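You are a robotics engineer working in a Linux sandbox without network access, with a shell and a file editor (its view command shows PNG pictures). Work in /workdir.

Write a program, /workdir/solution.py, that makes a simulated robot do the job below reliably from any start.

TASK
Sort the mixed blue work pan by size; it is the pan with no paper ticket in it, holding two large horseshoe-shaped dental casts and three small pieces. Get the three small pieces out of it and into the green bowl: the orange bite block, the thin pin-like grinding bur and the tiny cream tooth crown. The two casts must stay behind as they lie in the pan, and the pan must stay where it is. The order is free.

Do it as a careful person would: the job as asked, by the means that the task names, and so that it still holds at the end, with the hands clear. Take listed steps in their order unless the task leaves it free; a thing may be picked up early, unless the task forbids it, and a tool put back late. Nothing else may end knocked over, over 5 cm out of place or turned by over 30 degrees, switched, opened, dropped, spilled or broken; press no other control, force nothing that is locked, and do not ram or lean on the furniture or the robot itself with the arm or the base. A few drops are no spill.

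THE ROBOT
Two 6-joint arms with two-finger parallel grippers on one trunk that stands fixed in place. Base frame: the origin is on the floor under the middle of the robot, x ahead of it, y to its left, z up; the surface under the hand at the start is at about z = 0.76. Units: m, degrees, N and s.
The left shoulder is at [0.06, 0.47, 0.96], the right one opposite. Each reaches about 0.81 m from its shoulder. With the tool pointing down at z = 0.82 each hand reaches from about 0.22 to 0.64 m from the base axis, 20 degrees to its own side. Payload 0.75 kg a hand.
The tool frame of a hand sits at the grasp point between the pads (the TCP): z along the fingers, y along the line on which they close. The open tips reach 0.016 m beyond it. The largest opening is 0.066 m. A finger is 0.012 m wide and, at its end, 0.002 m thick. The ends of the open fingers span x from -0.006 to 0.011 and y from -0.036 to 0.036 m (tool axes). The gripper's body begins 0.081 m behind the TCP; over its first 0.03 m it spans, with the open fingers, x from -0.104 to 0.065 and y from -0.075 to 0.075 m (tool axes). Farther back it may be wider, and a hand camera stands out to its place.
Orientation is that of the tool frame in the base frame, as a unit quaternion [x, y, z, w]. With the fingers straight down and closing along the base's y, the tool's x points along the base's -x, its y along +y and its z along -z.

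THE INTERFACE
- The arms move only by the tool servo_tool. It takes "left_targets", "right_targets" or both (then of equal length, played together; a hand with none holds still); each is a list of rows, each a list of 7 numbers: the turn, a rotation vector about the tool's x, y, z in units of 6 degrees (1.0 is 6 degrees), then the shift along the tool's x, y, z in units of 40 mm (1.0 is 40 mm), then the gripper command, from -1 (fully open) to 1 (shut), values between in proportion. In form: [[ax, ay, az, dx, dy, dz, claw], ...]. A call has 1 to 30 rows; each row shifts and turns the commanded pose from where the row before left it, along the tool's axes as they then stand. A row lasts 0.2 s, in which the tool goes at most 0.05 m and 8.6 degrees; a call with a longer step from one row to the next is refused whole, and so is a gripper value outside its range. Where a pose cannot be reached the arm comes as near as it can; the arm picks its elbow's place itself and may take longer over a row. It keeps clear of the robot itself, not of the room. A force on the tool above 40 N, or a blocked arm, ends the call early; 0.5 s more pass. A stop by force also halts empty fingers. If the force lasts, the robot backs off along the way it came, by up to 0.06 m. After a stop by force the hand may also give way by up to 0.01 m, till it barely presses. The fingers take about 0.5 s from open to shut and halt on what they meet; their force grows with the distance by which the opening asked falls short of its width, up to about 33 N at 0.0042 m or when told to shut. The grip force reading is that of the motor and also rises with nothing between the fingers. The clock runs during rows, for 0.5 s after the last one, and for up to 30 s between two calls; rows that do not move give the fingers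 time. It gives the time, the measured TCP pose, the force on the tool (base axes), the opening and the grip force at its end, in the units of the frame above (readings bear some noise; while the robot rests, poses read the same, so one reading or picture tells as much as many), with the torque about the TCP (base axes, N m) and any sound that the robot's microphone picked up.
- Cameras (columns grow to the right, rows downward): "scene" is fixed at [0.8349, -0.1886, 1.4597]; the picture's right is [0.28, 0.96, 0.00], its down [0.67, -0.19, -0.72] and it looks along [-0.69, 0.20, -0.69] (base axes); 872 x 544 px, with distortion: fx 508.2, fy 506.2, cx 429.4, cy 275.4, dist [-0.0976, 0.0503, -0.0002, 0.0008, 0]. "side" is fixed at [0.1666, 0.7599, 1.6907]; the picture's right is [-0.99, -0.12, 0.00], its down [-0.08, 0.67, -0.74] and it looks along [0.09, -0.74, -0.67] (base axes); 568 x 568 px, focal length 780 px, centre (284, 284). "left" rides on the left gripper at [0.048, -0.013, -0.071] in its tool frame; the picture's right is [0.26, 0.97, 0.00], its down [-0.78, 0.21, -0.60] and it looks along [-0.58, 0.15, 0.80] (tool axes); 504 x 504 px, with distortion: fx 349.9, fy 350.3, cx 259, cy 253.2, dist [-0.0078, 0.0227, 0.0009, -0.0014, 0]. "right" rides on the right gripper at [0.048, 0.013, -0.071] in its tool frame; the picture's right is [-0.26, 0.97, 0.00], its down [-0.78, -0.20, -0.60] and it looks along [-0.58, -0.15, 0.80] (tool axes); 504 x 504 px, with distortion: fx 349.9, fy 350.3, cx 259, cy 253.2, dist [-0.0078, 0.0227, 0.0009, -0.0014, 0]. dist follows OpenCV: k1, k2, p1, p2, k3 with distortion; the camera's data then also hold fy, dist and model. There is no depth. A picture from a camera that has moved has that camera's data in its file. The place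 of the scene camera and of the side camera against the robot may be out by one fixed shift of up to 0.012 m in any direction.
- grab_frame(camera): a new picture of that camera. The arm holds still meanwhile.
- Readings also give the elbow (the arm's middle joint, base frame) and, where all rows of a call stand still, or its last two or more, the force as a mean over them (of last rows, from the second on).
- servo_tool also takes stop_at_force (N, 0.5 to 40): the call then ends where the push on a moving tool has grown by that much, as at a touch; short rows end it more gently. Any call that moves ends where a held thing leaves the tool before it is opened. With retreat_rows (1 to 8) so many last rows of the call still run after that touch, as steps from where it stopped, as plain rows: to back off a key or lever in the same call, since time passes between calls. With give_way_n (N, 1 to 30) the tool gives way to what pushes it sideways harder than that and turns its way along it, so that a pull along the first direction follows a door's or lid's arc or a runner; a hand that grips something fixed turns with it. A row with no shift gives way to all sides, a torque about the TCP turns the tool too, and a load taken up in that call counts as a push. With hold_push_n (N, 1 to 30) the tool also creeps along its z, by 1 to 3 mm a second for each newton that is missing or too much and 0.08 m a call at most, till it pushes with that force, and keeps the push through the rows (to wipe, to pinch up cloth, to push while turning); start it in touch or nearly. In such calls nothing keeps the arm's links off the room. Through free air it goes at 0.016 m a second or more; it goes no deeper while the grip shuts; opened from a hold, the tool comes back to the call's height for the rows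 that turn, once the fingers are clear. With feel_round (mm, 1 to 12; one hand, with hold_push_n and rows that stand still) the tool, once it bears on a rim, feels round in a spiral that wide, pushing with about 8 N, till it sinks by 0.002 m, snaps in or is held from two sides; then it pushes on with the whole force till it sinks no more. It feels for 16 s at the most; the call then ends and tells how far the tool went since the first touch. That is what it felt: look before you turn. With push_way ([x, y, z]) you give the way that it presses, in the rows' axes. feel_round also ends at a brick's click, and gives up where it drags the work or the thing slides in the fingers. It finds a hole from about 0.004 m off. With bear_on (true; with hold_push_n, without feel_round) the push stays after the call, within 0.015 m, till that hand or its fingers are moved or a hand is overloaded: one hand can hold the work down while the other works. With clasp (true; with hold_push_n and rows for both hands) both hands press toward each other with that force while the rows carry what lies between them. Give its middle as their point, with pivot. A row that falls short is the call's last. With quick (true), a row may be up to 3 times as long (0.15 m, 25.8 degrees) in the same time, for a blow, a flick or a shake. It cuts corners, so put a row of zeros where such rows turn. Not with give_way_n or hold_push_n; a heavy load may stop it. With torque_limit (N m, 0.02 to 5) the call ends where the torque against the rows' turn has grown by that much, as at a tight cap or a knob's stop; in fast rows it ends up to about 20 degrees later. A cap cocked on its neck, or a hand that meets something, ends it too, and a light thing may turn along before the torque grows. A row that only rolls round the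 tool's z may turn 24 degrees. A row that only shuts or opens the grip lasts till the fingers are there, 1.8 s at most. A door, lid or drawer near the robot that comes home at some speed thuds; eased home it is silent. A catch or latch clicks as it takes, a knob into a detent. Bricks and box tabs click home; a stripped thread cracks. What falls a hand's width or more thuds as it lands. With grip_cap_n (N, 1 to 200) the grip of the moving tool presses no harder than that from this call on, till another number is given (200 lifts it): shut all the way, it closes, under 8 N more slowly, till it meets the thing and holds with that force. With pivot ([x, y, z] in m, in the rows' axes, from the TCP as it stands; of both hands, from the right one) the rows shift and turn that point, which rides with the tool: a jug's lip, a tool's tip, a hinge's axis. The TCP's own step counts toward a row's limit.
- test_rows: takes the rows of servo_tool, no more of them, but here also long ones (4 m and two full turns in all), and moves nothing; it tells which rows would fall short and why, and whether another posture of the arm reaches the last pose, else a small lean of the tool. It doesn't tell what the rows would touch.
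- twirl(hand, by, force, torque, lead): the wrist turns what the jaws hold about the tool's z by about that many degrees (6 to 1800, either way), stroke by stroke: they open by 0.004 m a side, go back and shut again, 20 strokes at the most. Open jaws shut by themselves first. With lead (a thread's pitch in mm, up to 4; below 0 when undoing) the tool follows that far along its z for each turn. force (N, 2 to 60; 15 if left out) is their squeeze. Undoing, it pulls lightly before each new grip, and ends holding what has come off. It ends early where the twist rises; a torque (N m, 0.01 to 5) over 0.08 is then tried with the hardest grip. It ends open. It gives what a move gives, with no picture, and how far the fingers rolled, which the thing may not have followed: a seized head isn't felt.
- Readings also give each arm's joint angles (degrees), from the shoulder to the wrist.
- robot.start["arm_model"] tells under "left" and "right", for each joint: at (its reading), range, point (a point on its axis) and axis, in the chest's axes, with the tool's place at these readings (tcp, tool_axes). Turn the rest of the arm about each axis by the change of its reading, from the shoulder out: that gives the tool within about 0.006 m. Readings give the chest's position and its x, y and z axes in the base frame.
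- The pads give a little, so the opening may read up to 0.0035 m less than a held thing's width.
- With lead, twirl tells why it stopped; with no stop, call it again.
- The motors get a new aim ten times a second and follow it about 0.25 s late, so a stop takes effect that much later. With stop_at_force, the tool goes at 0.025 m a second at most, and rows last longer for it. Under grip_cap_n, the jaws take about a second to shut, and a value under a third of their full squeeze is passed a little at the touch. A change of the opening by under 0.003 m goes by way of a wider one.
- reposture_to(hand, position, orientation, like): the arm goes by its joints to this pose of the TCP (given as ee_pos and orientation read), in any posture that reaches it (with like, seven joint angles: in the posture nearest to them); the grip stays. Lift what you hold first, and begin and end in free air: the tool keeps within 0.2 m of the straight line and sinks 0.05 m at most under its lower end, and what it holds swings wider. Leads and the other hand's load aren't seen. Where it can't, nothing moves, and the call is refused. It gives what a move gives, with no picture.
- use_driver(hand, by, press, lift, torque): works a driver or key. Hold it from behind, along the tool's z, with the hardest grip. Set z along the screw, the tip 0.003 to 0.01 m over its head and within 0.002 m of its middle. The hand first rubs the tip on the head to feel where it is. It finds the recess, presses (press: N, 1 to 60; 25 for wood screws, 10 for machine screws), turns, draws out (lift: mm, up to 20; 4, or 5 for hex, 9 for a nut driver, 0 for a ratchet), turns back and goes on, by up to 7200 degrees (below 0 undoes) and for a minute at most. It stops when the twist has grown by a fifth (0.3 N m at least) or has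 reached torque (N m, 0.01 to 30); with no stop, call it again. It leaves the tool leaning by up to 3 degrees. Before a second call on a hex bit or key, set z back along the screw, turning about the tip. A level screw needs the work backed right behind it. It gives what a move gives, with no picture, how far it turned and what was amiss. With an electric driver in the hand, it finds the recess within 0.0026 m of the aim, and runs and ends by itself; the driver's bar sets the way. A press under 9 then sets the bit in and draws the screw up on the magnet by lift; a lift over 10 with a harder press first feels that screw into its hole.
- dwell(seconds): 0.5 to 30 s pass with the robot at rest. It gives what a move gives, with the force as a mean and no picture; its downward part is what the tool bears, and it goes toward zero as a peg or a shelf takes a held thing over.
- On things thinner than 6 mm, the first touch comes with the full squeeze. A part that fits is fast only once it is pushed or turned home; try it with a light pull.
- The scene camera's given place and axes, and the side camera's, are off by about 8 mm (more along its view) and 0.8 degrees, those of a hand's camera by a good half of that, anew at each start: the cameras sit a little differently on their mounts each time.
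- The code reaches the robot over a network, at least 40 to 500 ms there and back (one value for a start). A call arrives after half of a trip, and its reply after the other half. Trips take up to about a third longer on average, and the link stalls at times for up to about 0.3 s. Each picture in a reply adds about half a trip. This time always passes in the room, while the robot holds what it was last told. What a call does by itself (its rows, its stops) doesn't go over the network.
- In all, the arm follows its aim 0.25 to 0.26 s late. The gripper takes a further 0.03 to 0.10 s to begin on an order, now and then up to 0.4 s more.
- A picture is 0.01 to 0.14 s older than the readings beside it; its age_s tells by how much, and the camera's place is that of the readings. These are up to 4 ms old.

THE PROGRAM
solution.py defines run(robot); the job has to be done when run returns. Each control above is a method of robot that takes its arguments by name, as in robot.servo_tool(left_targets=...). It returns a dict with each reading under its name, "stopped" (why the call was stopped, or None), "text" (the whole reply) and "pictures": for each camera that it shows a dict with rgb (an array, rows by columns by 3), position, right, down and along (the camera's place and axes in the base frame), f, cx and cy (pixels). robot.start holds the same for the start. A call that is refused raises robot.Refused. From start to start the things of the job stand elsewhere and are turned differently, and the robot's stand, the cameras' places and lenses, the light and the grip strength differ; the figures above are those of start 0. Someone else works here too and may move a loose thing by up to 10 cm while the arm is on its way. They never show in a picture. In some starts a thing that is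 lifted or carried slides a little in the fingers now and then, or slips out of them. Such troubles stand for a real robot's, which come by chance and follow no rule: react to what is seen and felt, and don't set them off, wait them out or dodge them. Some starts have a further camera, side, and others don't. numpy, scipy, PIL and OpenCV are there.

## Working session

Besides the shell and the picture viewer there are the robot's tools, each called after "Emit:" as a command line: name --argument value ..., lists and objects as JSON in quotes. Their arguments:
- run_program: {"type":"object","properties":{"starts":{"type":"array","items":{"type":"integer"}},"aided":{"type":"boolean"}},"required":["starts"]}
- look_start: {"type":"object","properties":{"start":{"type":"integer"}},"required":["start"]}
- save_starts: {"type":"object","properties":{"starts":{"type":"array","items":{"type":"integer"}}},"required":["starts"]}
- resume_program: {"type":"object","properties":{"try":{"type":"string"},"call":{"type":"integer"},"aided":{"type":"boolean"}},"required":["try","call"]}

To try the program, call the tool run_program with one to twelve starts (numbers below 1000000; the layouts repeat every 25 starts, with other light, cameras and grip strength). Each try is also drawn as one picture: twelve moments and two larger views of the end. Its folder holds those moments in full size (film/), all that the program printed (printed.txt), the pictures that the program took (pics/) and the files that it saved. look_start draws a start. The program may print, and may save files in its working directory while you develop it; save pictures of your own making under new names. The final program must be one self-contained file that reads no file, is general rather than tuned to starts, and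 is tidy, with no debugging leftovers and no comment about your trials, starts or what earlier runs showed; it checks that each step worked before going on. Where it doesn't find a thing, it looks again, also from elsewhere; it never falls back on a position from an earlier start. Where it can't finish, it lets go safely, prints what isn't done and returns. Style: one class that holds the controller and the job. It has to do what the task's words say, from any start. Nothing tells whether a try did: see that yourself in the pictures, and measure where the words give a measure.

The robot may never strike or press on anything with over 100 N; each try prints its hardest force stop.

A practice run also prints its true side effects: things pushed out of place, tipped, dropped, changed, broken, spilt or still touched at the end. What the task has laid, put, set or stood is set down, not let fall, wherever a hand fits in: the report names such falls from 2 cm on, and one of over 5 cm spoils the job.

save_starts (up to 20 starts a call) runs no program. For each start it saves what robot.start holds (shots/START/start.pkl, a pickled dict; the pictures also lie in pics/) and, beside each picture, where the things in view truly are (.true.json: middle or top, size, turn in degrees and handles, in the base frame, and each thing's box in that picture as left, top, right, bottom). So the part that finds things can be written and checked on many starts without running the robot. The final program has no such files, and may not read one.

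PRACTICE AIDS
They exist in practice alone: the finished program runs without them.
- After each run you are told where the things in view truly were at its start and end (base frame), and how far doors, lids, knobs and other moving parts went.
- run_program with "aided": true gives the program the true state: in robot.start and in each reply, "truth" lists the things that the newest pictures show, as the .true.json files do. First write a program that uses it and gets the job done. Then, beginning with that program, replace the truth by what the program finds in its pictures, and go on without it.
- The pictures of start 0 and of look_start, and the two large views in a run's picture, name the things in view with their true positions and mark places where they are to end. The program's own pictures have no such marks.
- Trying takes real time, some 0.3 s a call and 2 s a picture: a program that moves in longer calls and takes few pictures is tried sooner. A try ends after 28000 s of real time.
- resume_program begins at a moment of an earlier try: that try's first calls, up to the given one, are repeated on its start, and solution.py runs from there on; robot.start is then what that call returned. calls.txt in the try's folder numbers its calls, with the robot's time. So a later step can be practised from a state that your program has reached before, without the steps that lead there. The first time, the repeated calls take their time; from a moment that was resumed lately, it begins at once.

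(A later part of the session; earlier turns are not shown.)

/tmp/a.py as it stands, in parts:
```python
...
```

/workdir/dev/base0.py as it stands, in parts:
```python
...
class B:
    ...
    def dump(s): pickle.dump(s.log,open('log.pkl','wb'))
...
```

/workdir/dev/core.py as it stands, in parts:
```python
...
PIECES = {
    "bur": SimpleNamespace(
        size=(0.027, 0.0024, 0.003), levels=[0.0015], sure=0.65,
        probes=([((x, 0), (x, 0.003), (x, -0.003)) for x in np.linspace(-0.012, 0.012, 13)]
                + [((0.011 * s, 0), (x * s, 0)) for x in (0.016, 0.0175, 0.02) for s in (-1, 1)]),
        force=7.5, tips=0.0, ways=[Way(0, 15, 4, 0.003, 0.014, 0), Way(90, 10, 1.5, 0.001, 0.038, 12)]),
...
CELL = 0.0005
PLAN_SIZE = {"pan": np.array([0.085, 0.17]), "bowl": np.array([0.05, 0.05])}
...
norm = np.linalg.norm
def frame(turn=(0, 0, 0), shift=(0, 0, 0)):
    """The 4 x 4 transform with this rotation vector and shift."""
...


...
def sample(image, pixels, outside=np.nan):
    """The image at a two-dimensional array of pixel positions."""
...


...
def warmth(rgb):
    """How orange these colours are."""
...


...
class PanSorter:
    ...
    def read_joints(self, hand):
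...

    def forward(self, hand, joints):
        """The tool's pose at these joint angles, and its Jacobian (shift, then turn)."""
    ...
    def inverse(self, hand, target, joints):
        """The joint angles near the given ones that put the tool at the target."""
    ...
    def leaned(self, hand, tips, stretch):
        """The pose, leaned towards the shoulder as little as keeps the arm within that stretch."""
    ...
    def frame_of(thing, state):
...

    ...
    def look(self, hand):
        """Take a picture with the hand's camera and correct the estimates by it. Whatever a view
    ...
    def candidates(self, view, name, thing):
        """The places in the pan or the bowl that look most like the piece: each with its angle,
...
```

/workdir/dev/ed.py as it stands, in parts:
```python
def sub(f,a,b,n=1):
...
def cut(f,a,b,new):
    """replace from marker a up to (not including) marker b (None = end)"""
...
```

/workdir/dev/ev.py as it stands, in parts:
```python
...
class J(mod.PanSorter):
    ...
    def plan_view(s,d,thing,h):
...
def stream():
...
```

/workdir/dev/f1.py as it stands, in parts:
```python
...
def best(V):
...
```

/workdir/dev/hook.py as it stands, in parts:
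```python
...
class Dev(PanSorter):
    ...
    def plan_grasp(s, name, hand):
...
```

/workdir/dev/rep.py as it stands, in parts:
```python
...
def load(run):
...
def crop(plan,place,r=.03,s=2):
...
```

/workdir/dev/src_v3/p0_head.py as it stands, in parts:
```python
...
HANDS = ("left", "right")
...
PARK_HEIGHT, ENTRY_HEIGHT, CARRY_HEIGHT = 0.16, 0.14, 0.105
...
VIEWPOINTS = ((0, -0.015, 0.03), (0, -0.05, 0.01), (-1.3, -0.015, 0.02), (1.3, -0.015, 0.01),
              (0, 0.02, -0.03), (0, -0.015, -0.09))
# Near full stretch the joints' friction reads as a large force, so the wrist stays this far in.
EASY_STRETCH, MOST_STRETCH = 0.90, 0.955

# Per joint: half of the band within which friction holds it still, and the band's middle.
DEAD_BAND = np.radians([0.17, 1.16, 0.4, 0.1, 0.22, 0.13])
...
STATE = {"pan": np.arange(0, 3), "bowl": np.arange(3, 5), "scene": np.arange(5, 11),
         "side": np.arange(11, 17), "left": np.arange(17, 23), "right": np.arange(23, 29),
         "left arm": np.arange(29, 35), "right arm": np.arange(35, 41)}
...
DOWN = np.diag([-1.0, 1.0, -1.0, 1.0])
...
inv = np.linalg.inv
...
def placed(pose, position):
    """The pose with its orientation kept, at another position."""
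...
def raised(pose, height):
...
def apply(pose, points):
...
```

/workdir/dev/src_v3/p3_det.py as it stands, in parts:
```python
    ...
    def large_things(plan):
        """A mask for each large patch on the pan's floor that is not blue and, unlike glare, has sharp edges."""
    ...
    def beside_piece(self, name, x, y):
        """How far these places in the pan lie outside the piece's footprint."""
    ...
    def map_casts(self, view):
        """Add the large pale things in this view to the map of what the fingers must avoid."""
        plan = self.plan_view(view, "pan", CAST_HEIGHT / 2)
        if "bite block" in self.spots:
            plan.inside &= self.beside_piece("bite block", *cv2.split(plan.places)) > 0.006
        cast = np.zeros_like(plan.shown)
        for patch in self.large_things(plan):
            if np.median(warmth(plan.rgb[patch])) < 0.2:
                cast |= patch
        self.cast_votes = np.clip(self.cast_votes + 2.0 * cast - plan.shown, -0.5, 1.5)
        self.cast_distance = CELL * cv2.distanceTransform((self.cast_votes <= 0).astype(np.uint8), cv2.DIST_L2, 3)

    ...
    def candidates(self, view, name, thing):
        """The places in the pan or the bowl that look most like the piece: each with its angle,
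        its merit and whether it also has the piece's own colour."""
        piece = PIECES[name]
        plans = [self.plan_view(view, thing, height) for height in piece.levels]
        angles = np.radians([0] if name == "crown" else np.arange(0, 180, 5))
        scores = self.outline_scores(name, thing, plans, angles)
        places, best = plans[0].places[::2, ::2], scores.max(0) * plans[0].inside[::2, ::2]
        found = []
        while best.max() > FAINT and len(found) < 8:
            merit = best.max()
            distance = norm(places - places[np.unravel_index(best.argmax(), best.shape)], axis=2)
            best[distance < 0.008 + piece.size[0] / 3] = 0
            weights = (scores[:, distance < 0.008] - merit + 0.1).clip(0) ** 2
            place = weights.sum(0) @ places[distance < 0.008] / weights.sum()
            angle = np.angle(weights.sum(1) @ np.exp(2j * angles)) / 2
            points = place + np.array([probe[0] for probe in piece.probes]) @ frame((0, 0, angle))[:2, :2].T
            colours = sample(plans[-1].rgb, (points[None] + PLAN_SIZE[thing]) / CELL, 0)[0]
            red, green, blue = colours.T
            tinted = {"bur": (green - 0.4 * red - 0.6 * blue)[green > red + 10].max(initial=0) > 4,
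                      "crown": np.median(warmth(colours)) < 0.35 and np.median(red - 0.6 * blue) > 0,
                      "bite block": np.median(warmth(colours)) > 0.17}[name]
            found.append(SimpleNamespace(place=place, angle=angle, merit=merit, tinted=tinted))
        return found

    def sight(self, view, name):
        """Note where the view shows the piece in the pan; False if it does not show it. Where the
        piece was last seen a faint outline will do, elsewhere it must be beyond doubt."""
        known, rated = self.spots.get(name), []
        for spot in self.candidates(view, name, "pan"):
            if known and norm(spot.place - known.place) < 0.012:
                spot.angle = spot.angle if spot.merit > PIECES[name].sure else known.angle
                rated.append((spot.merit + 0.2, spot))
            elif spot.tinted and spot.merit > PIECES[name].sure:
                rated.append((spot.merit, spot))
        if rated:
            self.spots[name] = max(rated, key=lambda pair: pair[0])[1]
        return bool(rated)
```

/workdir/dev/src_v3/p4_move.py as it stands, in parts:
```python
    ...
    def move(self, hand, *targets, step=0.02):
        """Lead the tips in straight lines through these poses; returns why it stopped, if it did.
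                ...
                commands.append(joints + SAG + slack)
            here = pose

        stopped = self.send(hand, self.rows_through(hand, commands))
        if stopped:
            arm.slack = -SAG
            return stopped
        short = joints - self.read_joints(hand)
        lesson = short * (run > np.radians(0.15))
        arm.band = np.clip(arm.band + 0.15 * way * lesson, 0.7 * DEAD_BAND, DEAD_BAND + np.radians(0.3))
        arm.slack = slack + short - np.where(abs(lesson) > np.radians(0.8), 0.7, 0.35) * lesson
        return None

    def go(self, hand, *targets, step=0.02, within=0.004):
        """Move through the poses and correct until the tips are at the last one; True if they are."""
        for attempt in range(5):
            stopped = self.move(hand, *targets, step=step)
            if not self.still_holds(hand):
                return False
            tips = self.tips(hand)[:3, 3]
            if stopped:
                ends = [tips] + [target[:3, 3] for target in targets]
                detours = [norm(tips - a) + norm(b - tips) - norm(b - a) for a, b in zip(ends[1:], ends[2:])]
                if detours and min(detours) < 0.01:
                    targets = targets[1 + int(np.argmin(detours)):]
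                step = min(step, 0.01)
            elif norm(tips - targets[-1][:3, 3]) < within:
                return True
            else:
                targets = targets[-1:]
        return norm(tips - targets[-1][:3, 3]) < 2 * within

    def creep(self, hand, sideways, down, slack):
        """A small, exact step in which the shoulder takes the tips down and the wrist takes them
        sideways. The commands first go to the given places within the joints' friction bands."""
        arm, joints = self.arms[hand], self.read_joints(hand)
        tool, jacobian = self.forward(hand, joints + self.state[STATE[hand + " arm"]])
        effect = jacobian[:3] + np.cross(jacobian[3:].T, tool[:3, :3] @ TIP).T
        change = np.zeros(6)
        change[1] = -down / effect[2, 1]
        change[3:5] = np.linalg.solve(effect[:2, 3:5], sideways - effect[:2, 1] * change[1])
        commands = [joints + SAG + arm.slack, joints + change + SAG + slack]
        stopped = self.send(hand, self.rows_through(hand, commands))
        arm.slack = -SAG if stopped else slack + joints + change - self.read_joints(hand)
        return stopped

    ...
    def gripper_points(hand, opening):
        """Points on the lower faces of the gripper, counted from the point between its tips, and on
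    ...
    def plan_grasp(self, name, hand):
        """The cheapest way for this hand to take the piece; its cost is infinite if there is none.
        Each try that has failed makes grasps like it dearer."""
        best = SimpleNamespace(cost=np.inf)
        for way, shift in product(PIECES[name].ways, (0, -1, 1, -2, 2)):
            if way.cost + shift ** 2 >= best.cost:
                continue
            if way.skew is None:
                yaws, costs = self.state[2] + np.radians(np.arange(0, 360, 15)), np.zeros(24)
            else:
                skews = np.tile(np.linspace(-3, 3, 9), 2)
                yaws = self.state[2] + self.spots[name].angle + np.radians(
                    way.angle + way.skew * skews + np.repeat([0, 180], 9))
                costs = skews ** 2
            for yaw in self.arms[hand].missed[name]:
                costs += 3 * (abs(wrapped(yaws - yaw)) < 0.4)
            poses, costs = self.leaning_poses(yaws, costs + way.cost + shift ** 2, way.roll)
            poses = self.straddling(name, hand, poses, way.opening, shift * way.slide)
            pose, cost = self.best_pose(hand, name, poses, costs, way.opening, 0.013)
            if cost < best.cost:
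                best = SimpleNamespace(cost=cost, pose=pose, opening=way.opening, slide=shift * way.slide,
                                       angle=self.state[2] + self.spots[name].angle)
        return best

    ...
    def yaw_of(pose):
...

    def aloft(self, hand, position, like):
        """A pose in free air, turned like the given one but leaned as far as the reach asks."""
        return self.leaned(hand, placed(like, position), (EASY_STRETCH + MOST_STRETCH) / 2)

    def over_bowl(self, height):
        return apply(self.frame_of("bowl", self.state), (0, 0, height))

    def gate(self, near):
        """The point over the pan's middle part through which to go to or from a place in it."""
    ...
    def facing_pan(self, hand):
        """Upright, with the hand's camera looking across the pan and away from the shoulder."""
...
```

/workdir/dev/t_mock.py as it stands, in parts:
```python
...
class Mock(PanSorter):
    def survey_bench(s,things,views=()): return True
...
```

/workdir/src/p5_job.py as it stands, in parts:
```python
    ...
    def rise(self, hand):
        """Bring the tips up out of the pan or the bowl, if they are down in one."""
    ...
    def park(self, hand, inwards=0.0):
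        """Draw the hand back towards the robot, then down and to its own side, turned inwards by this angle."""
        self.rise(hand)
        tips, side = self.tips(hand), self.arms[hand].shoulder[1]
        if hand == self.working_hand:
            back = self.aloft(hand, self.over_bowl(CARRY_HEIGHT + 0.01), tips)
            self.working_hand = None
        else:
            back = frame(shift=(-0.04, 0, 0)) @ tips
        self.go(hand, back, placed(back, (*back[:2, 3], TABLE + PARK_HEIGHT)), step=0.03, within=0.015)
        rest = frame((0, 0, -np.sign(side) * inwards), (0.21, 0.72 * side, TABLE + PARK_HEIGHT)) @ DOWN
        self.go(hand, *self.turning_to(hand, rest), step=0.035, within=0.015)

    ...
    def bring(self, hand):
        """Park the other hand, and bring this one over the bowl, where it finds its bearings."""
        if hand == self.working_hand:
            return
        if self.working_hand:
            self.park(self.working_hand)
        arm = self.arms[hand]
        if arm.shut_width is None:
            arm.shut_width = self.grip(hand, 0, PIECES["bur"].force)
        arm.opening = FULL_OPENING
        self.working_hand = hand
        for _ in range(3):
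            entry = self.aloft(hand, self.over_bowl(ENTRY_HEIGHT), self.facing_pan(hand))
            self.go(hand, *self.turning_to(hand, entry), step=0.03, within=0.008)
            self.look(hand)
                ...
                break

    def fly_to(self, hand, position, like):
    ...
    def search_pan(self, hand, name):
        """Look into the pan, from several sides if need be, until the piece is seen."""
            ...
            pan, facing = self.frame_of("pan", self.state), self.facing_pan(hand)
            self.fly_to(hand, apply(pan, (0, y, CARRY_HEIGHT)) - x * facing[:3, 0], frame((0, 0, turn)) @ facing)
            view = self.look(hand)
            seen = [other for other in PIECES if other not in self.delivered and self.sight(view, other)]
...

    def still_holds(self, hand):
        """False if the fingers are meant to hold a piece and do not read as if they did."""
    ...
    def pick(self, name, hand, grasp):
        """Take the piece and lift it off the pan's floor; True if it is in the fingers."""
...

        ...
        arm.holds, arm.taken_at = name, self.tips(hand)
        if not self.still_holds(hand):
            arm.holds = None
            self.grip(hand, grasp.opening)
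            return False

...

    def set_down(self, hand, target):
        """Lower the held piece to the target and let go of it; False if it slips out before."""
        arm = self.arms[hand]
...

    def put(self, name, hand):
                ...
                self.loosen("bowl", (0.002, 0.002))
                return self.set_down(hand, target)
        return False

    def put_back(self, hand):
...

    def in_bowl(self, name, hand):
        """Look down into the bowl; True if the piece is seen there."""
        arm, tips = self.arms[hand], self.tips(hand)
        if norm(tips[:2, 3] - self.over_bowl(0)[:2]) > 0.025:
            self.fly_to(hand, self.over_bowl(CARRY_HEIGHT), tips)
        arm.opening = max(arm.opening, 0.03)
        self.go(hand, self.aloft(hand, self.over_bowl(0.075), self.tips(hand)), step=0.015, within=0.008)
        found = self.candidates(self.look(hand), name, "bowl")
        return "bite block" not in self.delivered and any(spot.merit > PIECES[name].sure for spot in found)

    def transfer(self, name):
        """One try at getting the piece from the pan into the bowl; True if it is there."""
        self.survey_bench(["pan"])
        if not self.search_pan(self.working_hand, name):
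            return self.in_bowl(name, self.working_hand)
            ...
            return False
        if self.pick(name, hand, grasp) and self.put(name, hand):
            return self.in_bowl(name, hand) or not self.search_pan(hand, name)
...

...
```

View /workdir/dev/m2.png

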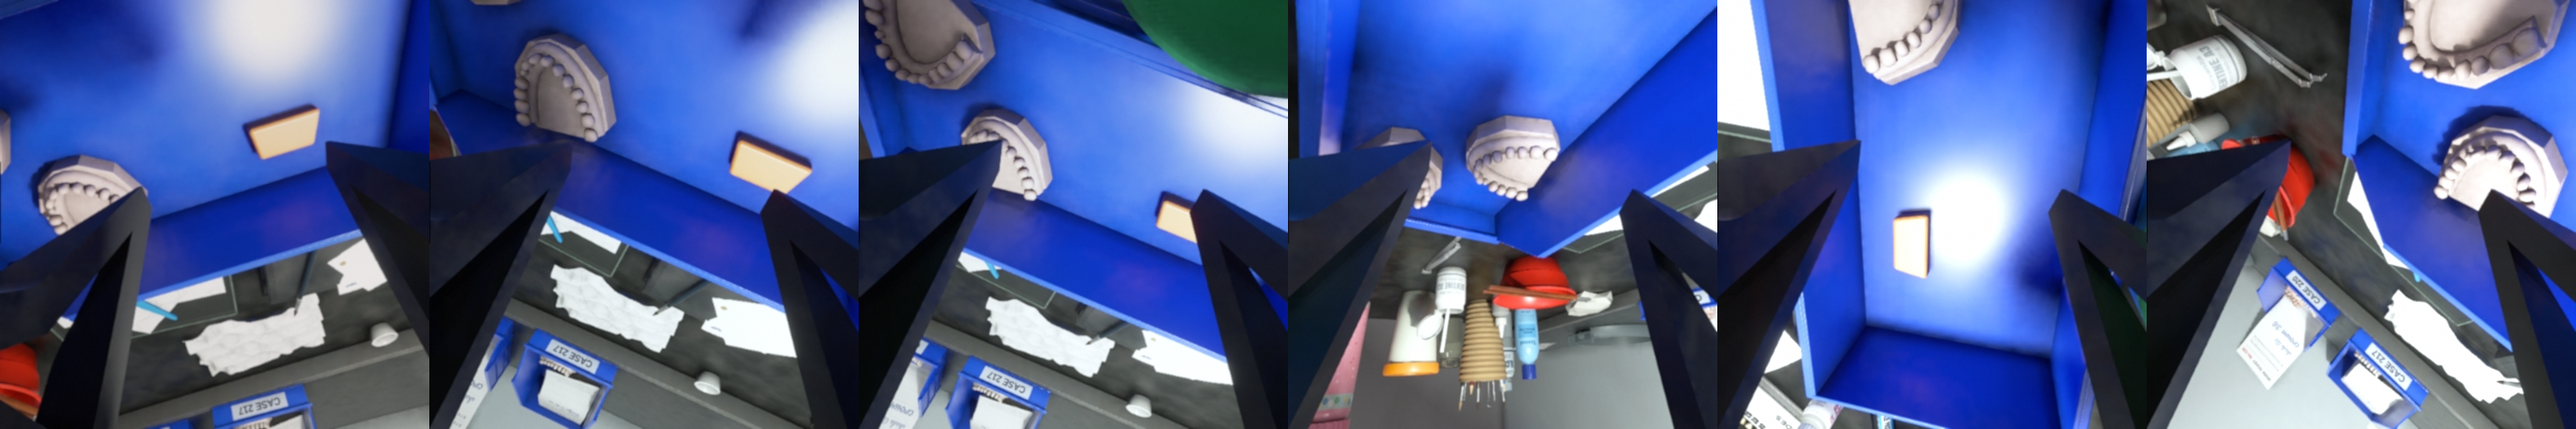

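View /workdir/dev/m1.png

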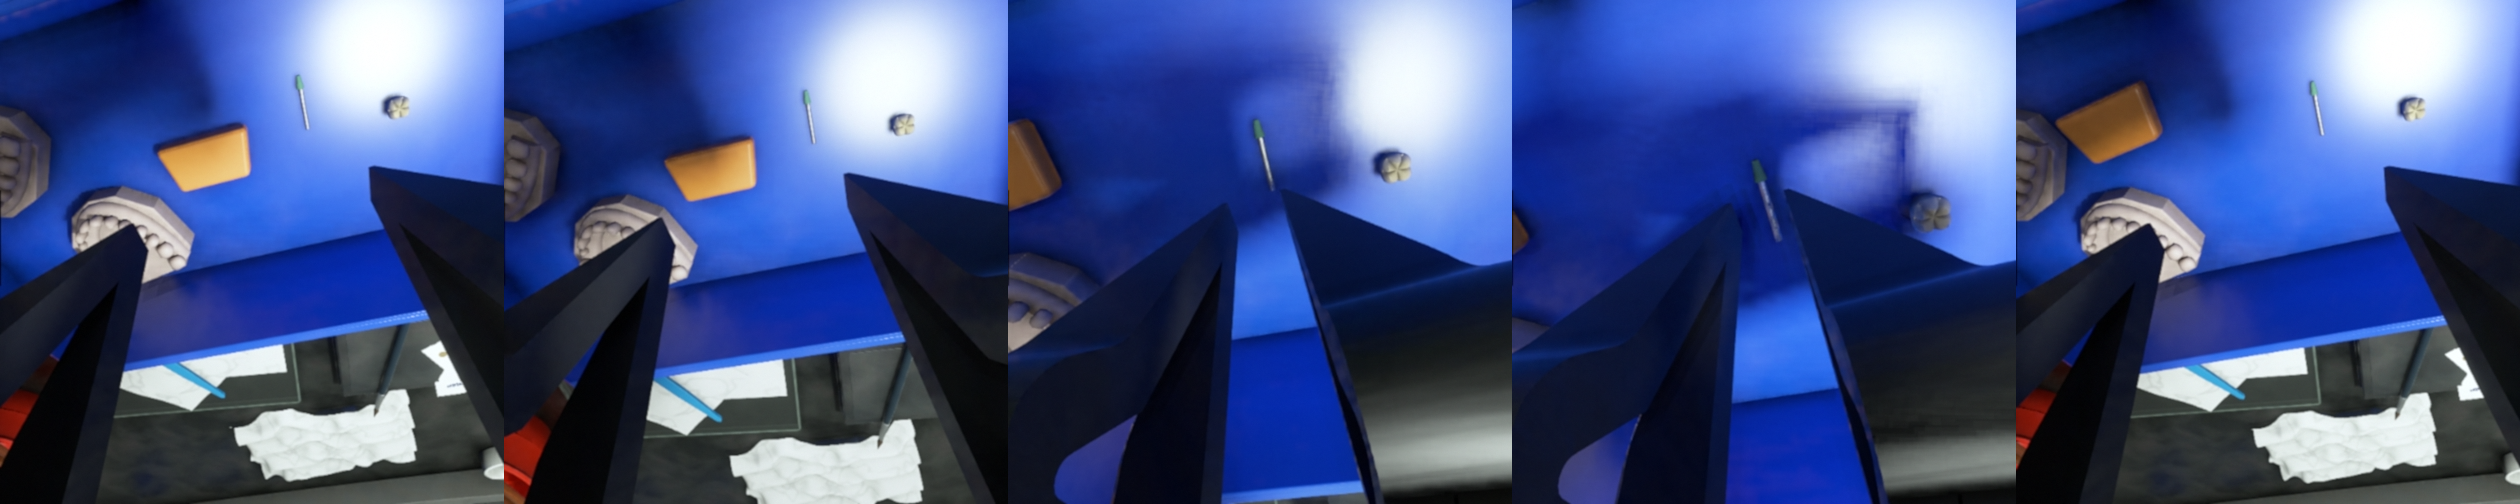

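```bash
cd /workdir; export OMP_NUM_THREADS=1; cat > dev/ev2.py <<'EOF'
# ev2.py shard: all block candidates in the cache, with colours
import sys; sys.argv=[sys.argv[0],'bite block','x'+sys.argv[1]]
src=open('dev/ev.py').read().split('j=J(); R=[]')[0]; exec(src)
j=J(); R=[]
for n,d in enumerate(stream()):
    if n%2!=int(tag[-1]): continue
    thing=d['thing']; s=d['S'].get((thing,name))
    if not d['search'] and n%6>1: continue
    plan=j.plan_view(d,thing,0.011)
    for c in j.candidates(d,name,thing):
        pts=c.place+np.array([p[0] for p in PIECES[name].probes])@frame((0,0,c.angle))[:2,:2].T
        px=(pts[None]+PLAN_SIZE[thing])/CELL; col=sample(plan.rgb,px,0)[0]; sh=sample(plan.shown.astype(np.float32),px,0)[0]>.5
        R.append(dict(lab=d['lab'],thing=thing,search=d['search'],true=s is not None and norm(c.place-s.place)<.012,known=s is not None,merit=c.merit,col=col,sh=sh,place=c.place,im=crop(plan,c.place,.04,1)))
pickle.dump(R,open(f'/tmp/ev_{tag}.pkl','wb')); print(len(R))
EOF
time (python3 dev/ev2.py 0 & python3 dev/ev2.py 1; wait)
```

```text
536
536
real	4m30.532s
user	8m9.269s
sys	0m9.853s
```

```bash
cd /workdir; export OMP_NUM_THREADS=1; cat > /tmp/b.py <<'EOF'
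import sys; sys.path.insert(0,'dev')
from rep import *
np.set_printoptions(precision=2,suppress=True,linewidth=200)
R=pickle.load(open('/tmp/ev_x0.pkl','rb'))+pickle.load(open('/tmp/ev_x1.pkl','rb'))
for r in R:
    c=r['col'][r['sh']] if r['sh'].sum()>3 else r['col']; r['w']=np.median(warmth(c)); r['y']=np.median(c[:,1]-c[:,2]); r['y2']=np.median((c[:,1]-c[:,2])-0.5*(c[:,0]-c[:,1])); r['vis']=r['sh'].mean(); r['w0']=np.median(warmth(r['col']))
P=[0,1,5,25,50,75,95,99,100]
for thing in ('pan','bowl'):
  for search in (True,False):
    for true in (True,False):
        A=[r for r in R if r['thing']==thing and r['search']==search and r['true']==true and (true or r['known'])]
        if not A: continue
        print(thing,'search' if search else 'track','TRUE' if true else 'false',len(A))
        for k in ('merit','w','y','y2'): print('   ',k,np.percentile([r[k] for r in A],P))
F=sorted([r for r in R if not r['true'] and r['thing']=='pan' and r['y']>8],key=lambda r:-r['merit'])[:14]
for r in F: print(r['lab'],r['known'],r['search'],r['place']*1e3,'m%.2f w%.2f y%.0f y2 %.0f vis %.2f'%(r['merit'],r['w'],r['y'],r['y2'],r['vis']))
T=sorted([r for r in R if r['true'] and r['thing']=='pan'],key=lambda r:r['merit'])[:14]; print()
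for r in T: print(r['lab'],r['search'],r['place']*1e3,'m%.2f w%.2f y%.0f y2 %.0f vis %.2f'%(r['merit'],r['w'],r['y'],r['y2'],r['vis']))
EOF
python3 /tmp/b.py
```

```text
pan search TRUE 223
    merit [0.46 0.48 0.62 0.79 0.92 0.93 0.93 0.94 0.94]
    w [0.19 0.21 0.28 0.41 0.47 0.53 0.56 0.58 0.59]
    y [26.42 28.46 36.18 49.19 60.5  67.04 75.88 79.99 82.82]
    y2 [ 5.75  7.97 12.98 27.4  35.99 42.39 50.56 54.76 62.  ]
pan search false 559
    merit [0.45 0.45 0.45 0.47 0.5  0.53 0.6  0.63 0.64]
    w [-0.1  -0.04  0.    0.03  0.09  0.14  0.2   0.42  0.54]
    y [-42.88 -30.89 -12.67  -3.52   1.92   6.73  14.68  66.59  79.3 ]
    y2 [-48.89 -28.86 -17.03  -9.38  -5.77  -0.33   4.02  38.27  54.95]
pan track TRUE 81
    merit [0.45 0.47 0.52 0.7  0.84 0.91 0.93 0.93 0.94]
    w [0.17 0.17 0.24 0.38 0.46 0.49 0.55 0.57 0.57]
    y [-6.24  7.59 19.28 31.58 43.   56.28 72.51 78.18 78.82]
    y2 [-16.8   -8.02   1.94  10.27  20.45  37.26  46.66  57.83  71.86]
pan track false 141
    merit [0.45 0.45 0.46 0.47 0.5  0.54 0.58 0.6  0.62]
    w [-0.29 -0.17 -0.09  0.    0.    0.09  0.43  0.54  0.56]
    y [-68.35 -67.29 -44.1  -24.   -10.16   1.96  24.52  67.3   75.11]
    y2 [-70.62 -59.77 -37.47 -24.09 -14.4   -3.93   3.93  43.05  49.62]
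bowl search TRUE 29
    merit [0.67 0.67 0.7  0.81 0.84 0.85 0.87 0.88 0.89]
    w [0.27 0.28 0.31 0.36 0.45 0.49 0.6  0.64 0.65]
    y [44.48 45.33 47.55 54.74 65.75 73.67 79.52 82.73 83.93]
    y2 [29.1  29.95 32.44 38.14 47.61 54.02 57.43 59.45 59.88]
bowl search false 5
    merit [0.45 0.45 0.45 0.46 0.46 0.46 0.47 0.47 0.47]
    w [0.   0.   0.   0.   0.   0.37 0.38 0.38 0.38]
    y [24.07 24.76 27.51 41.27 53.7  60.12 62.65 63.15 63.28]
    y2 [38.41 39.04 41.54 54.02 55.39 57.72 60.   60.45 60.57]
14s30#225 z106 True True [-24.63 -97.14] m0.64 w0.10 y11 y2 4 vis 1.00
14s30#388 z107 True True [-24.38 -97.91] m0.63 w0.10 y10 y2 4 vis 1.00
14s30#141 z109 True True [-25.46 -95.45] m0.62 w0.09 y10 y2 4 vis 1.00
14s30#451 z109 True True [-24.73 -98.48] m0.62 w0.09 y10 y2 4 vis 1.00
14s30#423 z102 True True [-25.1  -98.69] m0.62 w0.10 y11 y2 3 vis 1.00
14s30#490 z105 True True [-24.8  -97.32] m0.61 w0.10 y9 y2 3 vis 1.00
14s30#369 z109 True True [-24.74 -98.69] m0.61 w0.10 y10 y2 4 vis 1.00
14s30#329 z104 True True [-24.01 -98.75] m0.61 w0.10 y10 y2 4 vis 1.00
14s30#143 z103 True True [ 49.26 -90.42] m0.61 w0.10 y8 y2 2 vis 1.00
14s30#524 z104 True True [-25.09 -96.44] m0.61 w0.09 y10 y2 3 vis 1.00
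14s32#139 z106 True True [ 36.83 -44.59] m0.60 w0.15 y11 y2 -4 vis 0.91
14s28#51 z103 True True [ 38.23 -44.56] m0.60 w0.16 y15 y2 4 vis 0.91
14s32#246 z105 True True [ 37.29 -44.2 ] m0.60 w0.15 y11 y2 -3 vis 0.91
14s28#271 z103 True True [ 38.71 -44.66] m0.60 w0.15 y15 y2 4 vis 0.91

14s29#229 z24 False [-42.3   19.16] m0.45 w0.44 y21 y2 8 vis 0.32
14s30#421 z110 True [-47.68  16.87] m0.46 w0.54 y42 y2 17 vis 0.27
14s30#488 z109 True [-47.68  16.14] m0.46 w0.53 y43 y2 16 vis 0.27
14s30#449 z111 True [-47.3   17.26] m0.47 w0.54 y50 y2 21 vis 0.32
12s17#54 z14 False [-0.52 -1.58] m0.48 w0.47 y23 y2 6 vis 0.32
14s30#548 z104 True [-42.96   0.44] m0.50 w0.59 y61 y2 30 vis 0.36
12s13#283 z14 False [-3.17 -3.35] m0.51 w0.43 y22 y2 4 vis 0.45
11s11#40 z12 False [-0.91  0.59] m0.52 w0.38 y16 y2 0 vis 0.45
12s17#303 z44 False [-2.02  0.94] m0.52 w0.54 y32 y2 12 vis 0.41
12s11#680 z14 False [-7.64  5.75] m0.53 w0.52 y38 y2 16 vis 0.41
14s29#150 z50 False [-43.68  15.81] m0.53 w0.46 y23 y2 9 vis 0.45
14s29#90 z14 False [-40.75  -0.38] m0.54 w0.50 y37 y2 17 vis 0.45
12s13#394 z43 False [-0.72  1.35] m0.55 w0.46 y59 y2 36 vis 0.45
14s30#386 z107 True [-42.91  14.92] m0.56 w0.55 y46 y2 19 vis 0.45
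```

```bash
cd /workdir; cat > /tmp/e3.py <<'EOF'
import sys; sys.path.insert(0,'dev')
from ed import *
f='src/p3_det.py'
sub(f,'''        if "bite block" in self.spots:
            plan.inside &= self.beside_piece("bite block", *cv2.split(plan.places)) > 0.006
        cast = np.zeros_like(plan.shown)
        for patch in self.large_things(plan):
            if np.median(warmth(plan.rgb[patch])) < 0.2:
                cast |= patch
        self.cast_votes = np.clip(self.cast_votes + 2.0 * cast - plan.shown, -0.5, 1.5)
''','''        if "bite block" in self.spots:
            plan.inside &= self.beside_piece("bite block", *cv2.split(plan.places)) > 0.006
        cast = np.zeros_like(plan.shown)
        for patch in self.large_things(plan):
            if np.median(warmth(plan.rgb[patch])) < 0.28:
                cast |= patch
        self.cast_votes = np.clip(self.cast_votes + 2.0 * cast - plan.shown, -0.5, 1.5) * plan.inside
''')
sub(f,'''        its merit and whether it also has the piece's own colour."""''','''        its merit and whether it also has the piece's own colour. Bright light bleaches the
        block, so the clearer its outline, the less colour is asked of it."""''')
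sub(f,'''                      "bite block": np.median(warmth(colours)) > 0.17}[name]
            found.append(SimpleNamespace(place=place, angle=angle, merit=merit, tinted=tinted))
''','''                      "bite block": np.median(1.5 * green - 0.5 * red - blue) > 250 * (0.73 - merit)}[name]
            found.append(SimpleNamespace(place=place, angle=angle, merit=merit, tinted=tinted, sure_at=place))
''')
sub(f,'''        piece was last seen a faint outline will do, elsewhere it must be beyond doubt."""''','''        piece was last seen clearly a faint outline will do, elsewhere it must be beyond doubt."""''')
sub(f,'''            if known and norm(spot.place - known.place) < 0.012:
                spot.angle = spot.angle if spot.merit > PIECES[name].sure else known.angle
                rated.append''','''            if known and norm(spot.place - known.sure_at) < 0.012:
                if spot.merit < PIECES[name].sure:
                    spot.angle, spot.sure_at = known.angle, known.sure_at
                rated.append''')
f='src/p4_move.py'
sub(f,'''        lesson = short * (run > np.radians(0.15))
''','''        lesson = short * (run > np.radians(0.15)) * (abs(short).max() < np.radians(3))
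''')
cut(f,'    def go(self','    def creep','''    def go(self, hand, *targets, step=0.02, within=0.004):
        """Move through the poses and correct until the tips are at the last one; True if they are.
        It gives up where the piece slips out or something is in the way."""
        for attempt in range(5):
            before = self.tips(hand)[:3, 3]
            stopped = self.move(hand, *targets, step=step)
            tips = self.tips(hand)[:3, 3]
            error = norm(tips - targets[-1][:3, 3])
            if not self.still_holds(hand) or (attempt and error > 0.012 and norm(tips - before) < 0.005):
                return False
            if stopped:
                ends = [target[:3, 3] for target in targets]
                detours = [norm(tips - a) + norm(b - tips) - norm(b - a) for a, b in zip(ends, ends[1:])]
                if detours and min(detours) < 0.01:
                    targets = targets[1 + int(np.argmin(detours)):]
                step = min(step, 0.01)
            elif error < within:
                return True
            else:
                targets = targets[-1:]
        return error < 2 * within

''')
cut(f,'    def aloft(self','    def over_bowl','''    def upright(self, pose):
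        return frame((0, 0, self.yaw_of(pose))) @ DOWN

    def aloft(self, hand, position, like):
        """A pose in free air, turned like the given one but leaned as far as the reach asks, and
        with no part of the gripper under the position's height."""
        pose = self.leaned(hand, placed(like, position), (EASY_STRETCH + MOST_STRETCH) / 2)
        return raised(pose, -(self.gripper_points(hand, self.arms[hand].opening) @ pose[2, :3]).min())

    def reaches(self, hand, position, like):
        """True if the hand gets to this position in free air with no more than a moderate lean."""
        return self.aloft(hand, position, like)[2, 2] < -np.cos(MOST_LEAN)

''')
sub('src/p0_head.py','''EASY_STRETCH, MOST_STRETCH = 0.90, 0.955
''','''EASY_STRETCH, MOST_STRETCH = 0.90, 0.955
MOST_LEAN = np.radians(32)
''')
f='src/p5_job.py'
sub(f,'''self.over_bowl(CARRY_HEIGHT + 0.01), tips)''','''self.over_bowl(CARRY_HEIGHT + 0.01), self.upright(tips))''')
sub(f,'''            self.fly_to(hand, apply(pan, (0, y, CARRY_HEIGHT)) - x * facing[:3, 0], frame((0, 0, turn)) @ facing)
''','''            position, like = apply(pan, (0, y, CARRY_HEIGHT)) - x * facing[:3, 0], frame((0, 0, turn)) @ facing
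            if not self.reaches(hand, position, like):
                continue
            self.fly_to(hand, position, like)
''')
sub(f,'''    def set_down(self, hand, target):
        """Lower the held piece to the target and let go of it; False if it slips out before."""''','''    def set_down(self, hand, target, leeway=np.inf):
        """Lower the held piece to the target and let go of it; False if it slips out before, or
        if it is held up by more than the leeway."""''')
sub(f,'''        if not self.still_holds(hand):
            return False
        force, arm.holds''','''        if not self.still_holds(hand) or self.tips(hand)[2, 3] > target[2, 3] + leeway:
            return False
        force, arm.holds''')
sub(f,'''                return self.set_down(hand, target)
        return False
''','''                if self.set_down(hand, target, 0.018):
                    return True
                self.rise(hand)
        return False
''')
cut(f,'    def in_bowl(self','    def transfer','''    def in_bowl(self, name, hand):
        """Look down into the bowl; True if the piece is seen there."""
        like = self.upright(self.tips(hand))
        if norm(self.tips(hand)[:2, 3] - self.over_bowl(0)[:2]) > 0.025:
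            self.rise(hand)
            self.arms[hand].opening = 0.036
            self.fly_to(hand, self.over_bowl(CARRY_HEIGHT), like)
            self.look(hand)
        self.arms[hand].opening = 0.036
        self.go(hand, self.aloft(hand, self.over_bowl(0.075), like), step=0.015, within=0.008)
        found = self.candidates(self.look(hand), name, "bowl")
        return "bite block" not in self.delivered and any(spot.merit > PIECES[name].sure for spot in found)

''')
EOF
python3 /tmp/e3.py; dev/mk.sh; export OMP_NUM_THREADS=1; cat > /tmp/c.py <<'EOF'
import sys; sys.path.insert(0,'dev')
from rep import *
import glob,os
np.set_printoptions(precision=1,suppress=True,linewidth=200)
M=[]
for r in sorted(glob.glob('runs/01[345]*')):
    j,log=load(os.path.basename(r))
    for i,e in enumerate(log):
        if 'target' in e and not e['o']['stopped']:
            h='left' if 'left_targets' in e['kw'] else 'right'; j.reading=e['o']; j.state=e['state']; q=j.read_joints(h); err=j.state[STATE[h+' arm']]
            to_tool=inv(j.tips(h))@j.forward(h,q+err)[0]; w=j.inverse(h,j.leaned(h,e['target'],MOST_STRETCH+.01)@to_tool,q+err)-err
            M.append((np.degrees(abs(w-q).max()),r,i+1,norm(j.tips(h)[:3,3]-e['target'][:3,3])*1e3,e['stack'][-4:-2]))
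print(len(M),np.percentile([m[0] for m in M],[50,90,99]))
for m in sorted(M,key=lambda m:-m[0])[:60]:
    if 'start53' not in m[1]: print(m)
for run in ('015_start51','015_start52','015_start53','015_start54','015_start55'):
    j,log=load(run); j.state=log[20]['state']; out=[]
    for h in HANDS:
        pan,facing=j.frame_of('pan',j.state),j.facing_pan(h)
        out.append([round(np.degrees(np.arccos(-j.aloft(h,apply(pan,(0,y,CARRY_HEIGHT))-x*facing[:3,0],frame((0,0,t))@facing)[2,2]))) for t,x,y in VIEWPOINTS]+['bowl',round(np.degrees(np.arccos(-j.aloft(h,j.over_bowl(ENTRY_HEIGHT),facing)[2,2])))])
    print(run,out)
EOF
python3 /tmp/c.py
```

```text
1274 [ 0.5  1.  11.3]
(np.float64(2.555906238017078), 'runs/014_start32', 472, np.float64(1.7365960390103914), ['go', 'move'])
(np.float64(2.429920815643449), 'runs/015_start56', 4, np.float64(6.115979084470074), ['go', 'move'])
(np.float64(2.1184259199320925), 'runs/014_start32', 435, np.float64(3.4856391769410124), ['go', 'move'])
(np.float64(2.064038958869887), 'runs/015_start55', 2, np.float64(4.2866118333707295), ['go', 'move'])
(np.float64(1.921461074688001), 'runs/015_start55', 14, np.float64(10.53524886106333), ['go', 'move'])
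(np.float64(1.849643099609607), 'runs/015_start54', 4, np.float64(6.293299680293573), ['go', 'move'])
(np.float64(1.8251931514097721), 'runs/015_start55', 4, np.float64(2.7557921295805943), ['go', 'move'])
(np.float64(1.7869661366044711), 'runs/014_start32', 523, np.float64(1.0547851746329542), ['go', 'move'])
(np.float64(1.7150093097660033), 'runs/013_start16', 98, np.float64(5.867020239133349), ['go', 'move'])
(np.float64(1.6965924793392364), 'runs/014_start29', 4, np.float64(4.487255362511157), ['go', 'move'])
(np.float64(1.6702696735210236), 'runs/013_start16', 2, np.float64(4.569839528114797), ['go', 'move'])
(np.float64(1.6462807334046992), 'runs/013_start14', 10, np.float64(2.0203001672778877), ['go', 'move'])
(np.float64(1.6293709366310265), 'runs/013_start27', 2, np.float64(3.1818641010743436), ['go', 'move'])
(np.float64(1.6126799816810617), 'runs/014_start30', 163, np.float64(2.2023682626754275), ['go', 'move'])
(np.float64(1.6054624663048398), 'runs/014_start28', 2, np.float64(4.70717305212011), ['go', 'move'])
(np.float64(1.5909086163078987), 'runs/014_start29', 2, np.float64(3.992968936568012), ['go', 'move'])
(np.float64(1.5795220556879879), 'runs/014_start28', 540, np.float64(3.146241958692822), ['go', 'move'])
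(np.float64(1.5750235854680894), 'runs/013_start16', 55, np.float64(8.565596290195804), ['go', 'move'])
(np.float64(1.5532985543355857), 'runs/013_start16', 53, np.float64(5.854834381488798), ['go', 'move'])
(np.float64(1.5344800634091682), 'runs/015_start51', 4, np.float64(6.006135960858766), ['go', 'move'])
(np.float64(1.5294102240135385), 'runs/013_start15', 4, np.float64(6.389534719786309), ['go', 'move'])
(np.float64(1.4990627564270407), 'runs/013_start16', 99, np.float64(9.585193183187855), ['go', 'move'])
(np.float64(1.4466951808555626), 'runs/014_start28', 4, np.float64(3.8731741182393287), ['go', 'move'])
(np.float64(1.4347991249878065), 'runs/013_start15', 121, np.float64(4.514932310401561), ['go', 'move'])
015_start51 [[0, 0, 0, 0, 11, 18, 'bowl', 0], [22, 13, 19, 18, 15, 0, 'bowl', 12]]
015_start52 [[35, 35, 35, 35, 35, 35, 'bowl', 35], [0, 0, 0, 0, 0, 0, 'bowl', 0]]
015_start53 [[17, 16, 19, 20, 35, 35, 'bowl', 0], [10, 1, 7, 7, 5, 0, 'bowl', 0]]
015_start54 [[3, 2, 5, 6, 21, 29, 'bowl', 0], [11, 2, 8, 8, 5, 0, 'bowl', 0]]
015_start55 [[8, 7, 11, 11, 26, 34, 'bowl', 0], [20, 10, 16, 16, 14, 0, 'bowl', 6]]
```

```bash
cd /workdir; cat > /tmp/e4.py <<'EOF'
import sys; sys.path.insert(0,'dev')
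from ed import *
f='src/p5_job.py'
cut(f,'    def transfer(self','        if self.pick(name','''    def serves(self, hand):
        """True if the hand gets to both the pan and the bowl."""
        bowl = self.over_bowl(CARRY_HEIGHT)
        return all(self.reaches(hand, position, self.facing_pan(hand)) for position in (bowl, self.gate(bowl)))

    def transfer(self, name):
        """One try at getting the piece from the pan into the bowl; True if it is there. The other
        hand takes over if it is clearly better placed, or if this one does not see the piece."""
        self.survey_bench(["pan"])
        hand, other = sorted(HANDS, key=lambda hand: hand != self.working_hand)
        if not self.search_pan(hand, name) and self.in_bowl(name, hand):
            return True
        grasp = self.plan_grasp(name, hand)
        if self.serves(other) and not (self.serves(hand) and grasp.cost < self.plan_grasp(name, other).cost + 4):
            hand = other
            self.bring(hand)
            self.search_pan(hand, name)
            grasp = self.plan_grasp(name, hand)
        if not np.isfinite(grasp.cost):
            return False
''')
sub(f,'''        if hand == self.working_hand:
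            return
        if self.working_hand:''','''        if self.working_hand:''')
f='src/p4_move.py'
sub(f,'''            if way.cost + shift ** 2 >= best.cost:''','''            if name not in self.spots or way.cost + shift ** 2 >= best.cost:''')
EOF
python3 /tmp/e4.py; dev/mk.sh dev/hook.py; export OMP_NUM_THREADS=1; python3 /tmp/a.py 2>&1 | head -24 | cut -c1-60; cat dev/hook_shuffle.py dev/cfg.py dev/t_mock.py
```

```text
97 left [ 0.21 -1.5 ] 0.93 True [231.37 197.24 136.48] 0.38
97 left [ 49.56 -90.11] 0.53 False [84.86 76.48 80.43] 0.04
103 right [ 0.22 -1.18] 0.92 True [229.13 189.96 138.36] 0.3
103 right [ -25.37 -100.95] 0.5 False [123.06 108.44 109.56]
105 right [ 0.62 -1.27] 0.68 True [229.95 213.44 194.01] 0.1
105 right [ 39.43 -45.92] 0.58 False [225.09 214.6  210.67] 
107 right [29.43 72.04] 0.83 True [230.21 214.27 191.65] 0.1
107 right [ 38.82 -46.24] 0.57 False [184.85 167.71 165.26] 
112 right [32.1  79.68] 0.84 True [238.69 219.48 196.13] 0.1
112 right [ 10.43 -14.34] 0.57 False [195.61 202.99 225.94] 
126 right [31.78 78.8 ] 0.9 True [225.16 201.78 171.56] 0.19
126 right [ 27.59 -83.44] 0.48 False [168.12 152.81 153.49] 
133 left [32.14 79.71] 0.82 True [235.53 217.89 178.06] 0.16
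133 left [ 50.04 -90.02] 0.53 False [88.45 79.69 83.38] 0.05
135 left [30.47 80.26] 0.58 False [199.13 185.61 182.12] 0.0
135 left [ -11.95 -130.01] 0.54 False [86.76 76.57 80.72] 0.
137 left [ 26.1  -79.74] 0.55 False [166.11 153.68 165.07] 0
137 left [ 49.6  -94.07] 0.55 False [204.56 194.62 197.37] 0
139 left [31.95 79.78] 0.83 True [254.58 248.75 227.63] 0.1
139 left [ 36.15 -45.28] 0.58 False [236.8  229.59 228.  ] 0
141 left [ 38.31 -44.75] 0.52 False [226.1  221.77 222.44] 0
141 left [ 52.24 -87.55] 0.51 False [201.7  190.1  189.96] 0
143 left [ -23.07 -100.61] 0.64 False [139.89 130.9  145.84]
143 left [ -11.57 -123.34] 0.63 False [219.05 205.68 208.2 ]

# ---- practice harness: pick a piece and put it back elsewhere in the pan, again and again ----
def h_put(s, name, hand, place, dyaw):
    arm = s.arms[hand]; like = s.tips(hand); pan = s.frame_of('pan', s.state); op = s.reading[hand + '_grip_width'] + .008
    poses, costs = s.leaning_poses(s.yaw_of(like) + dyaw + np.radians(np.arange(0, 360, 30)), 3 * wrapped(np.radians(np.arange(0, 360, 30))) ** 2, 3)
    pts = np.vstack([arm.load, s.gripper_points(hand, op)[:12]])
    for share in (1, .93, .85, .7, .5, .2, 0):
        p = np.array([0, .05]) * (1 - share) + share * np.array(place)
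        poses[:, :3, 3] = apply(pan, (*p, PAN_FLOOR + .001)); poses[:, 2, 3] -= (poses[:, 2, :3] @ pts.T).min(1)
        ok = s.clearance(arm.load @ np.swapaxes(poses[:, :3, :3], 1, 2) + poses[:, None, :3, 3], name).min(1) > .004
        pose, cost = s.best_pose(hand, name, poses, np.where(ok, costs, np.inf), op, .008)
        if cost < 14: break
    s.go(hand, s.aloft(hand, s.gate(like[:3, 3]), like), within=.008)
    s.fly_to(hand, s.gate(pose[:3, 3]), pose)
    if not s.still_holds(hand): return False
    s.go(hand, backed(pose, .04), raised(pose, .012), step=.015)
    if not s.still_holds(hand): return False
    s.lower(hand, pose); arm.holds = None; s.grip(hand, op); s.go(hand, backed(pose, .03), step=.01, within=.008)
    return True
def h_sort(s):
    rng = np.random.default_rng(int(abs(s.reading['left_ee_pos'][0]) * 1e4) + SEED); R = s.results = []
    s.find_bench(); gate = placed(DOWN, s.gate(s.over_bowl(0)))
    s.bring(min(HANDS, key=lambda hand: s.stretch(hand, gate))); fails = 0
    for k in range(CYCLES):
        name = WHICH[k % len(WHICH)]; s.variant = k % VARIANTS
        if fails >= 4: break
        fails += 1
        if not s.search_pan(s.working_hand, name): R.append(f'{name[:2]}:unseen'); continue
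        grasps = {hand: s.plan_grasp(name, hand) for hand in HANDS}
        hand = min(HANDS, key=lambda hand: grasps[hand].cost + 4 * (hand != s.working_hand))
        if not np.isfinite(grasps[hand].cost): R.append(f'{name[:2]}:noplan'); continue
        if hand != s.working_hand: s.bring(hand); s.search_pan(hand, name); grasps[hand] = s.plan_grasp(name, hand)
        at = s.spots[name].place * 1e3; g = grasps[hand]; p0 = np.array(s.robot.truth['blue work pan']['centre']); n0 = len(s.robot.log)
        ok = s.pick(name, hand, g); w = s.reading[hand + '_grip_width']; s.robot.grab_frame(camera='scene') if TRUTHPIC else 0
        d = norm(np.array(s.robot.truth['blue work pan']['centre']) - p0) * 1e3
        res = 'F' if not ok else 'ok' if s.still_holds(hand) and h_put(s, name, hand, PLACE(name, rng), rng.uniform(-1, 1) * YAW) else 'LOST'
        s.arms[hand].holds = None; fails *= res != 'ok'
        R.append(f"{name[:2]}{s.variant}{hand[0]}c{g.cost:.0f}({at[0]:.0f},{at[1]:.0f}):{res}" + (f'@{n0}' if res != 'ok' else '') + (f' pan{d:.0f}' if d > 4.5 else ''))
        s.say('RESULT', R[-1])
Dev.sort = h_sort
_run = run
def run(robot):
    _run(robot); print(' '.join(Dev.last.results))
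_init = Dev.__init__
def _i(s, r): _init(s, r); Dev.last = s
Dev.__init__ = _i
SEED=1; CYCLES=18; WHICH=['bite block','crown','bur']; VARIANTS=1; TRUTHPIC=False; YAW=.15
def PLACE(name,rng):
    s=rng.choice([-1,1])
    if name=='bite block': return (s*rng.uniform(.04,.058),rng.uniform(-.005,.03))
    if name=='crown': return (s*rng.uniform(.05,.066),rng.uniform(.08,.14)) if rng.random()<.6 else (rng.uniform(-.05,.05),rng.uniform(.135,.152))
    return (s*rng.uniform(.04,.058),rng.uniform(.06,.11)) if rng.random()<.7 else (rng.uniform(-.04,.04),rng.uniform(.125,.15))
"""perfect follower: checks paths against the lamp and the joint limits"""
import sys; sys.path.insert(0,'dev')
from common import load,allthings
from core import *
from kin import Arm,joints
from lamp import *
import traceback
class Mock(PanSorter):
    def survey_bench(s,things,views=()): return True
    def look(s,h): return None
    def map_casts(s,v): pass
    def find_block(s,*a): return None
    def sight(s,v,n): s.spots[n]=SimpleNamespace(place=np.array({'bite block':(0.001,0),'bur':(-.011,.055),'crown':(0,.1)}[n]),angle=np.pi/2*(n!='bur'));return True
    def still_holds(s,h): return True
    def touch_down(s,h,d): return True
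    def grip(s,h,o,f=0): s.arms[h].opening=o;return 0,0
    def send(s,*a,**k): return None
    def rows_through(s,h,C):
        s.rows+=len(PanSorter.rows_through(s,h,C))+2.5;tag=[f.name for f in traceback.extract_stack()];tag=[t for t in tag if t in('park','bring','search_pan','pick','put','check_bowl')][-1]
        for q in C:
            s.clear[tag]=min(s.clear.get(tag,999),round(arm_clear(s.A[h],q,s.LP)*1e3));s.q7=max(s.q7,abs(np.degrees(q[5])));s.qlim=[np.minimum(s.qlim[0],q),np.maximum(s.qlim[1],q)]
        return []
    def inverse(s,h,T,q):
        s.last=PanSorter.inverse(s,h,T,q);return s.last
    def move(s,h,*T,**k):
        rj=s.read_joints;n=[0]
        def fake(hh):
            n[0]+=1;return rj(hh)
        PanSorter.move(s,h,*T,**k);q=s.last;P=s.forward(h,q)[0];s.reading=dict(s.reading);a=s.arms[h];a.band=DEAD_BAND*.01;a.slack=-SAG*0
        s.reading[h+'_joint angles']=np.degrees(np.insert(q,2,0));s.reading[h+'_ee_pos']=P[:3,3];s.reading[h+'_orientation']=Rotation.from_matrix(P[:3,:3]).as_quat()
    def pick(s,n,h):
        g=s.plan_grasp(n,h);s.txt+=f" | {h[0]} {Rotation.from_matrix(g.pose[:3,:3]@DOWN[:3,:3]).as_euler('ZYX',degrees=True).round().astype(int)} r{g.room*1e3:.0f} s{s.stretch(h,g.pose):.2f}";return PanSorter.pick(s,n,h)
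for st in map(int,sys.argv[1:]):
    d,tr=load(st);th=allthings(tr);P=th['blue work pan'];j=Mock(SimpleNamespace(start=d,Refused=KeyboardInterrupt));j.clear={};j.q7=0;j.txt='';j.rows=0;j.qlim=[9,-9]
    j.state[:3]=[*P['centre'][:2],np.radians(P['yaw'])];j.state[3:5]=th['green mixing bowl']['centre'][:2];j.LP=lamp_points(np.array(th['lamp head']['centre']),j.state[2]);j.A={h:Arm(d,h) for h in HANDS}
    c0=min(round(arm_clear(j.A[h],joints(d,h),j.LP)*1e3) for h in HANDS)
    j.sort();j.park(j.working_hand);print(st,'start',c0,j.clear,'q7 %.0f'%j.q7,'elbow',np.degrees([j.qlim[0][2],j.qlim[1][2]]).round(),'t %.0f'%(j.rows*.2),j.txt)
```

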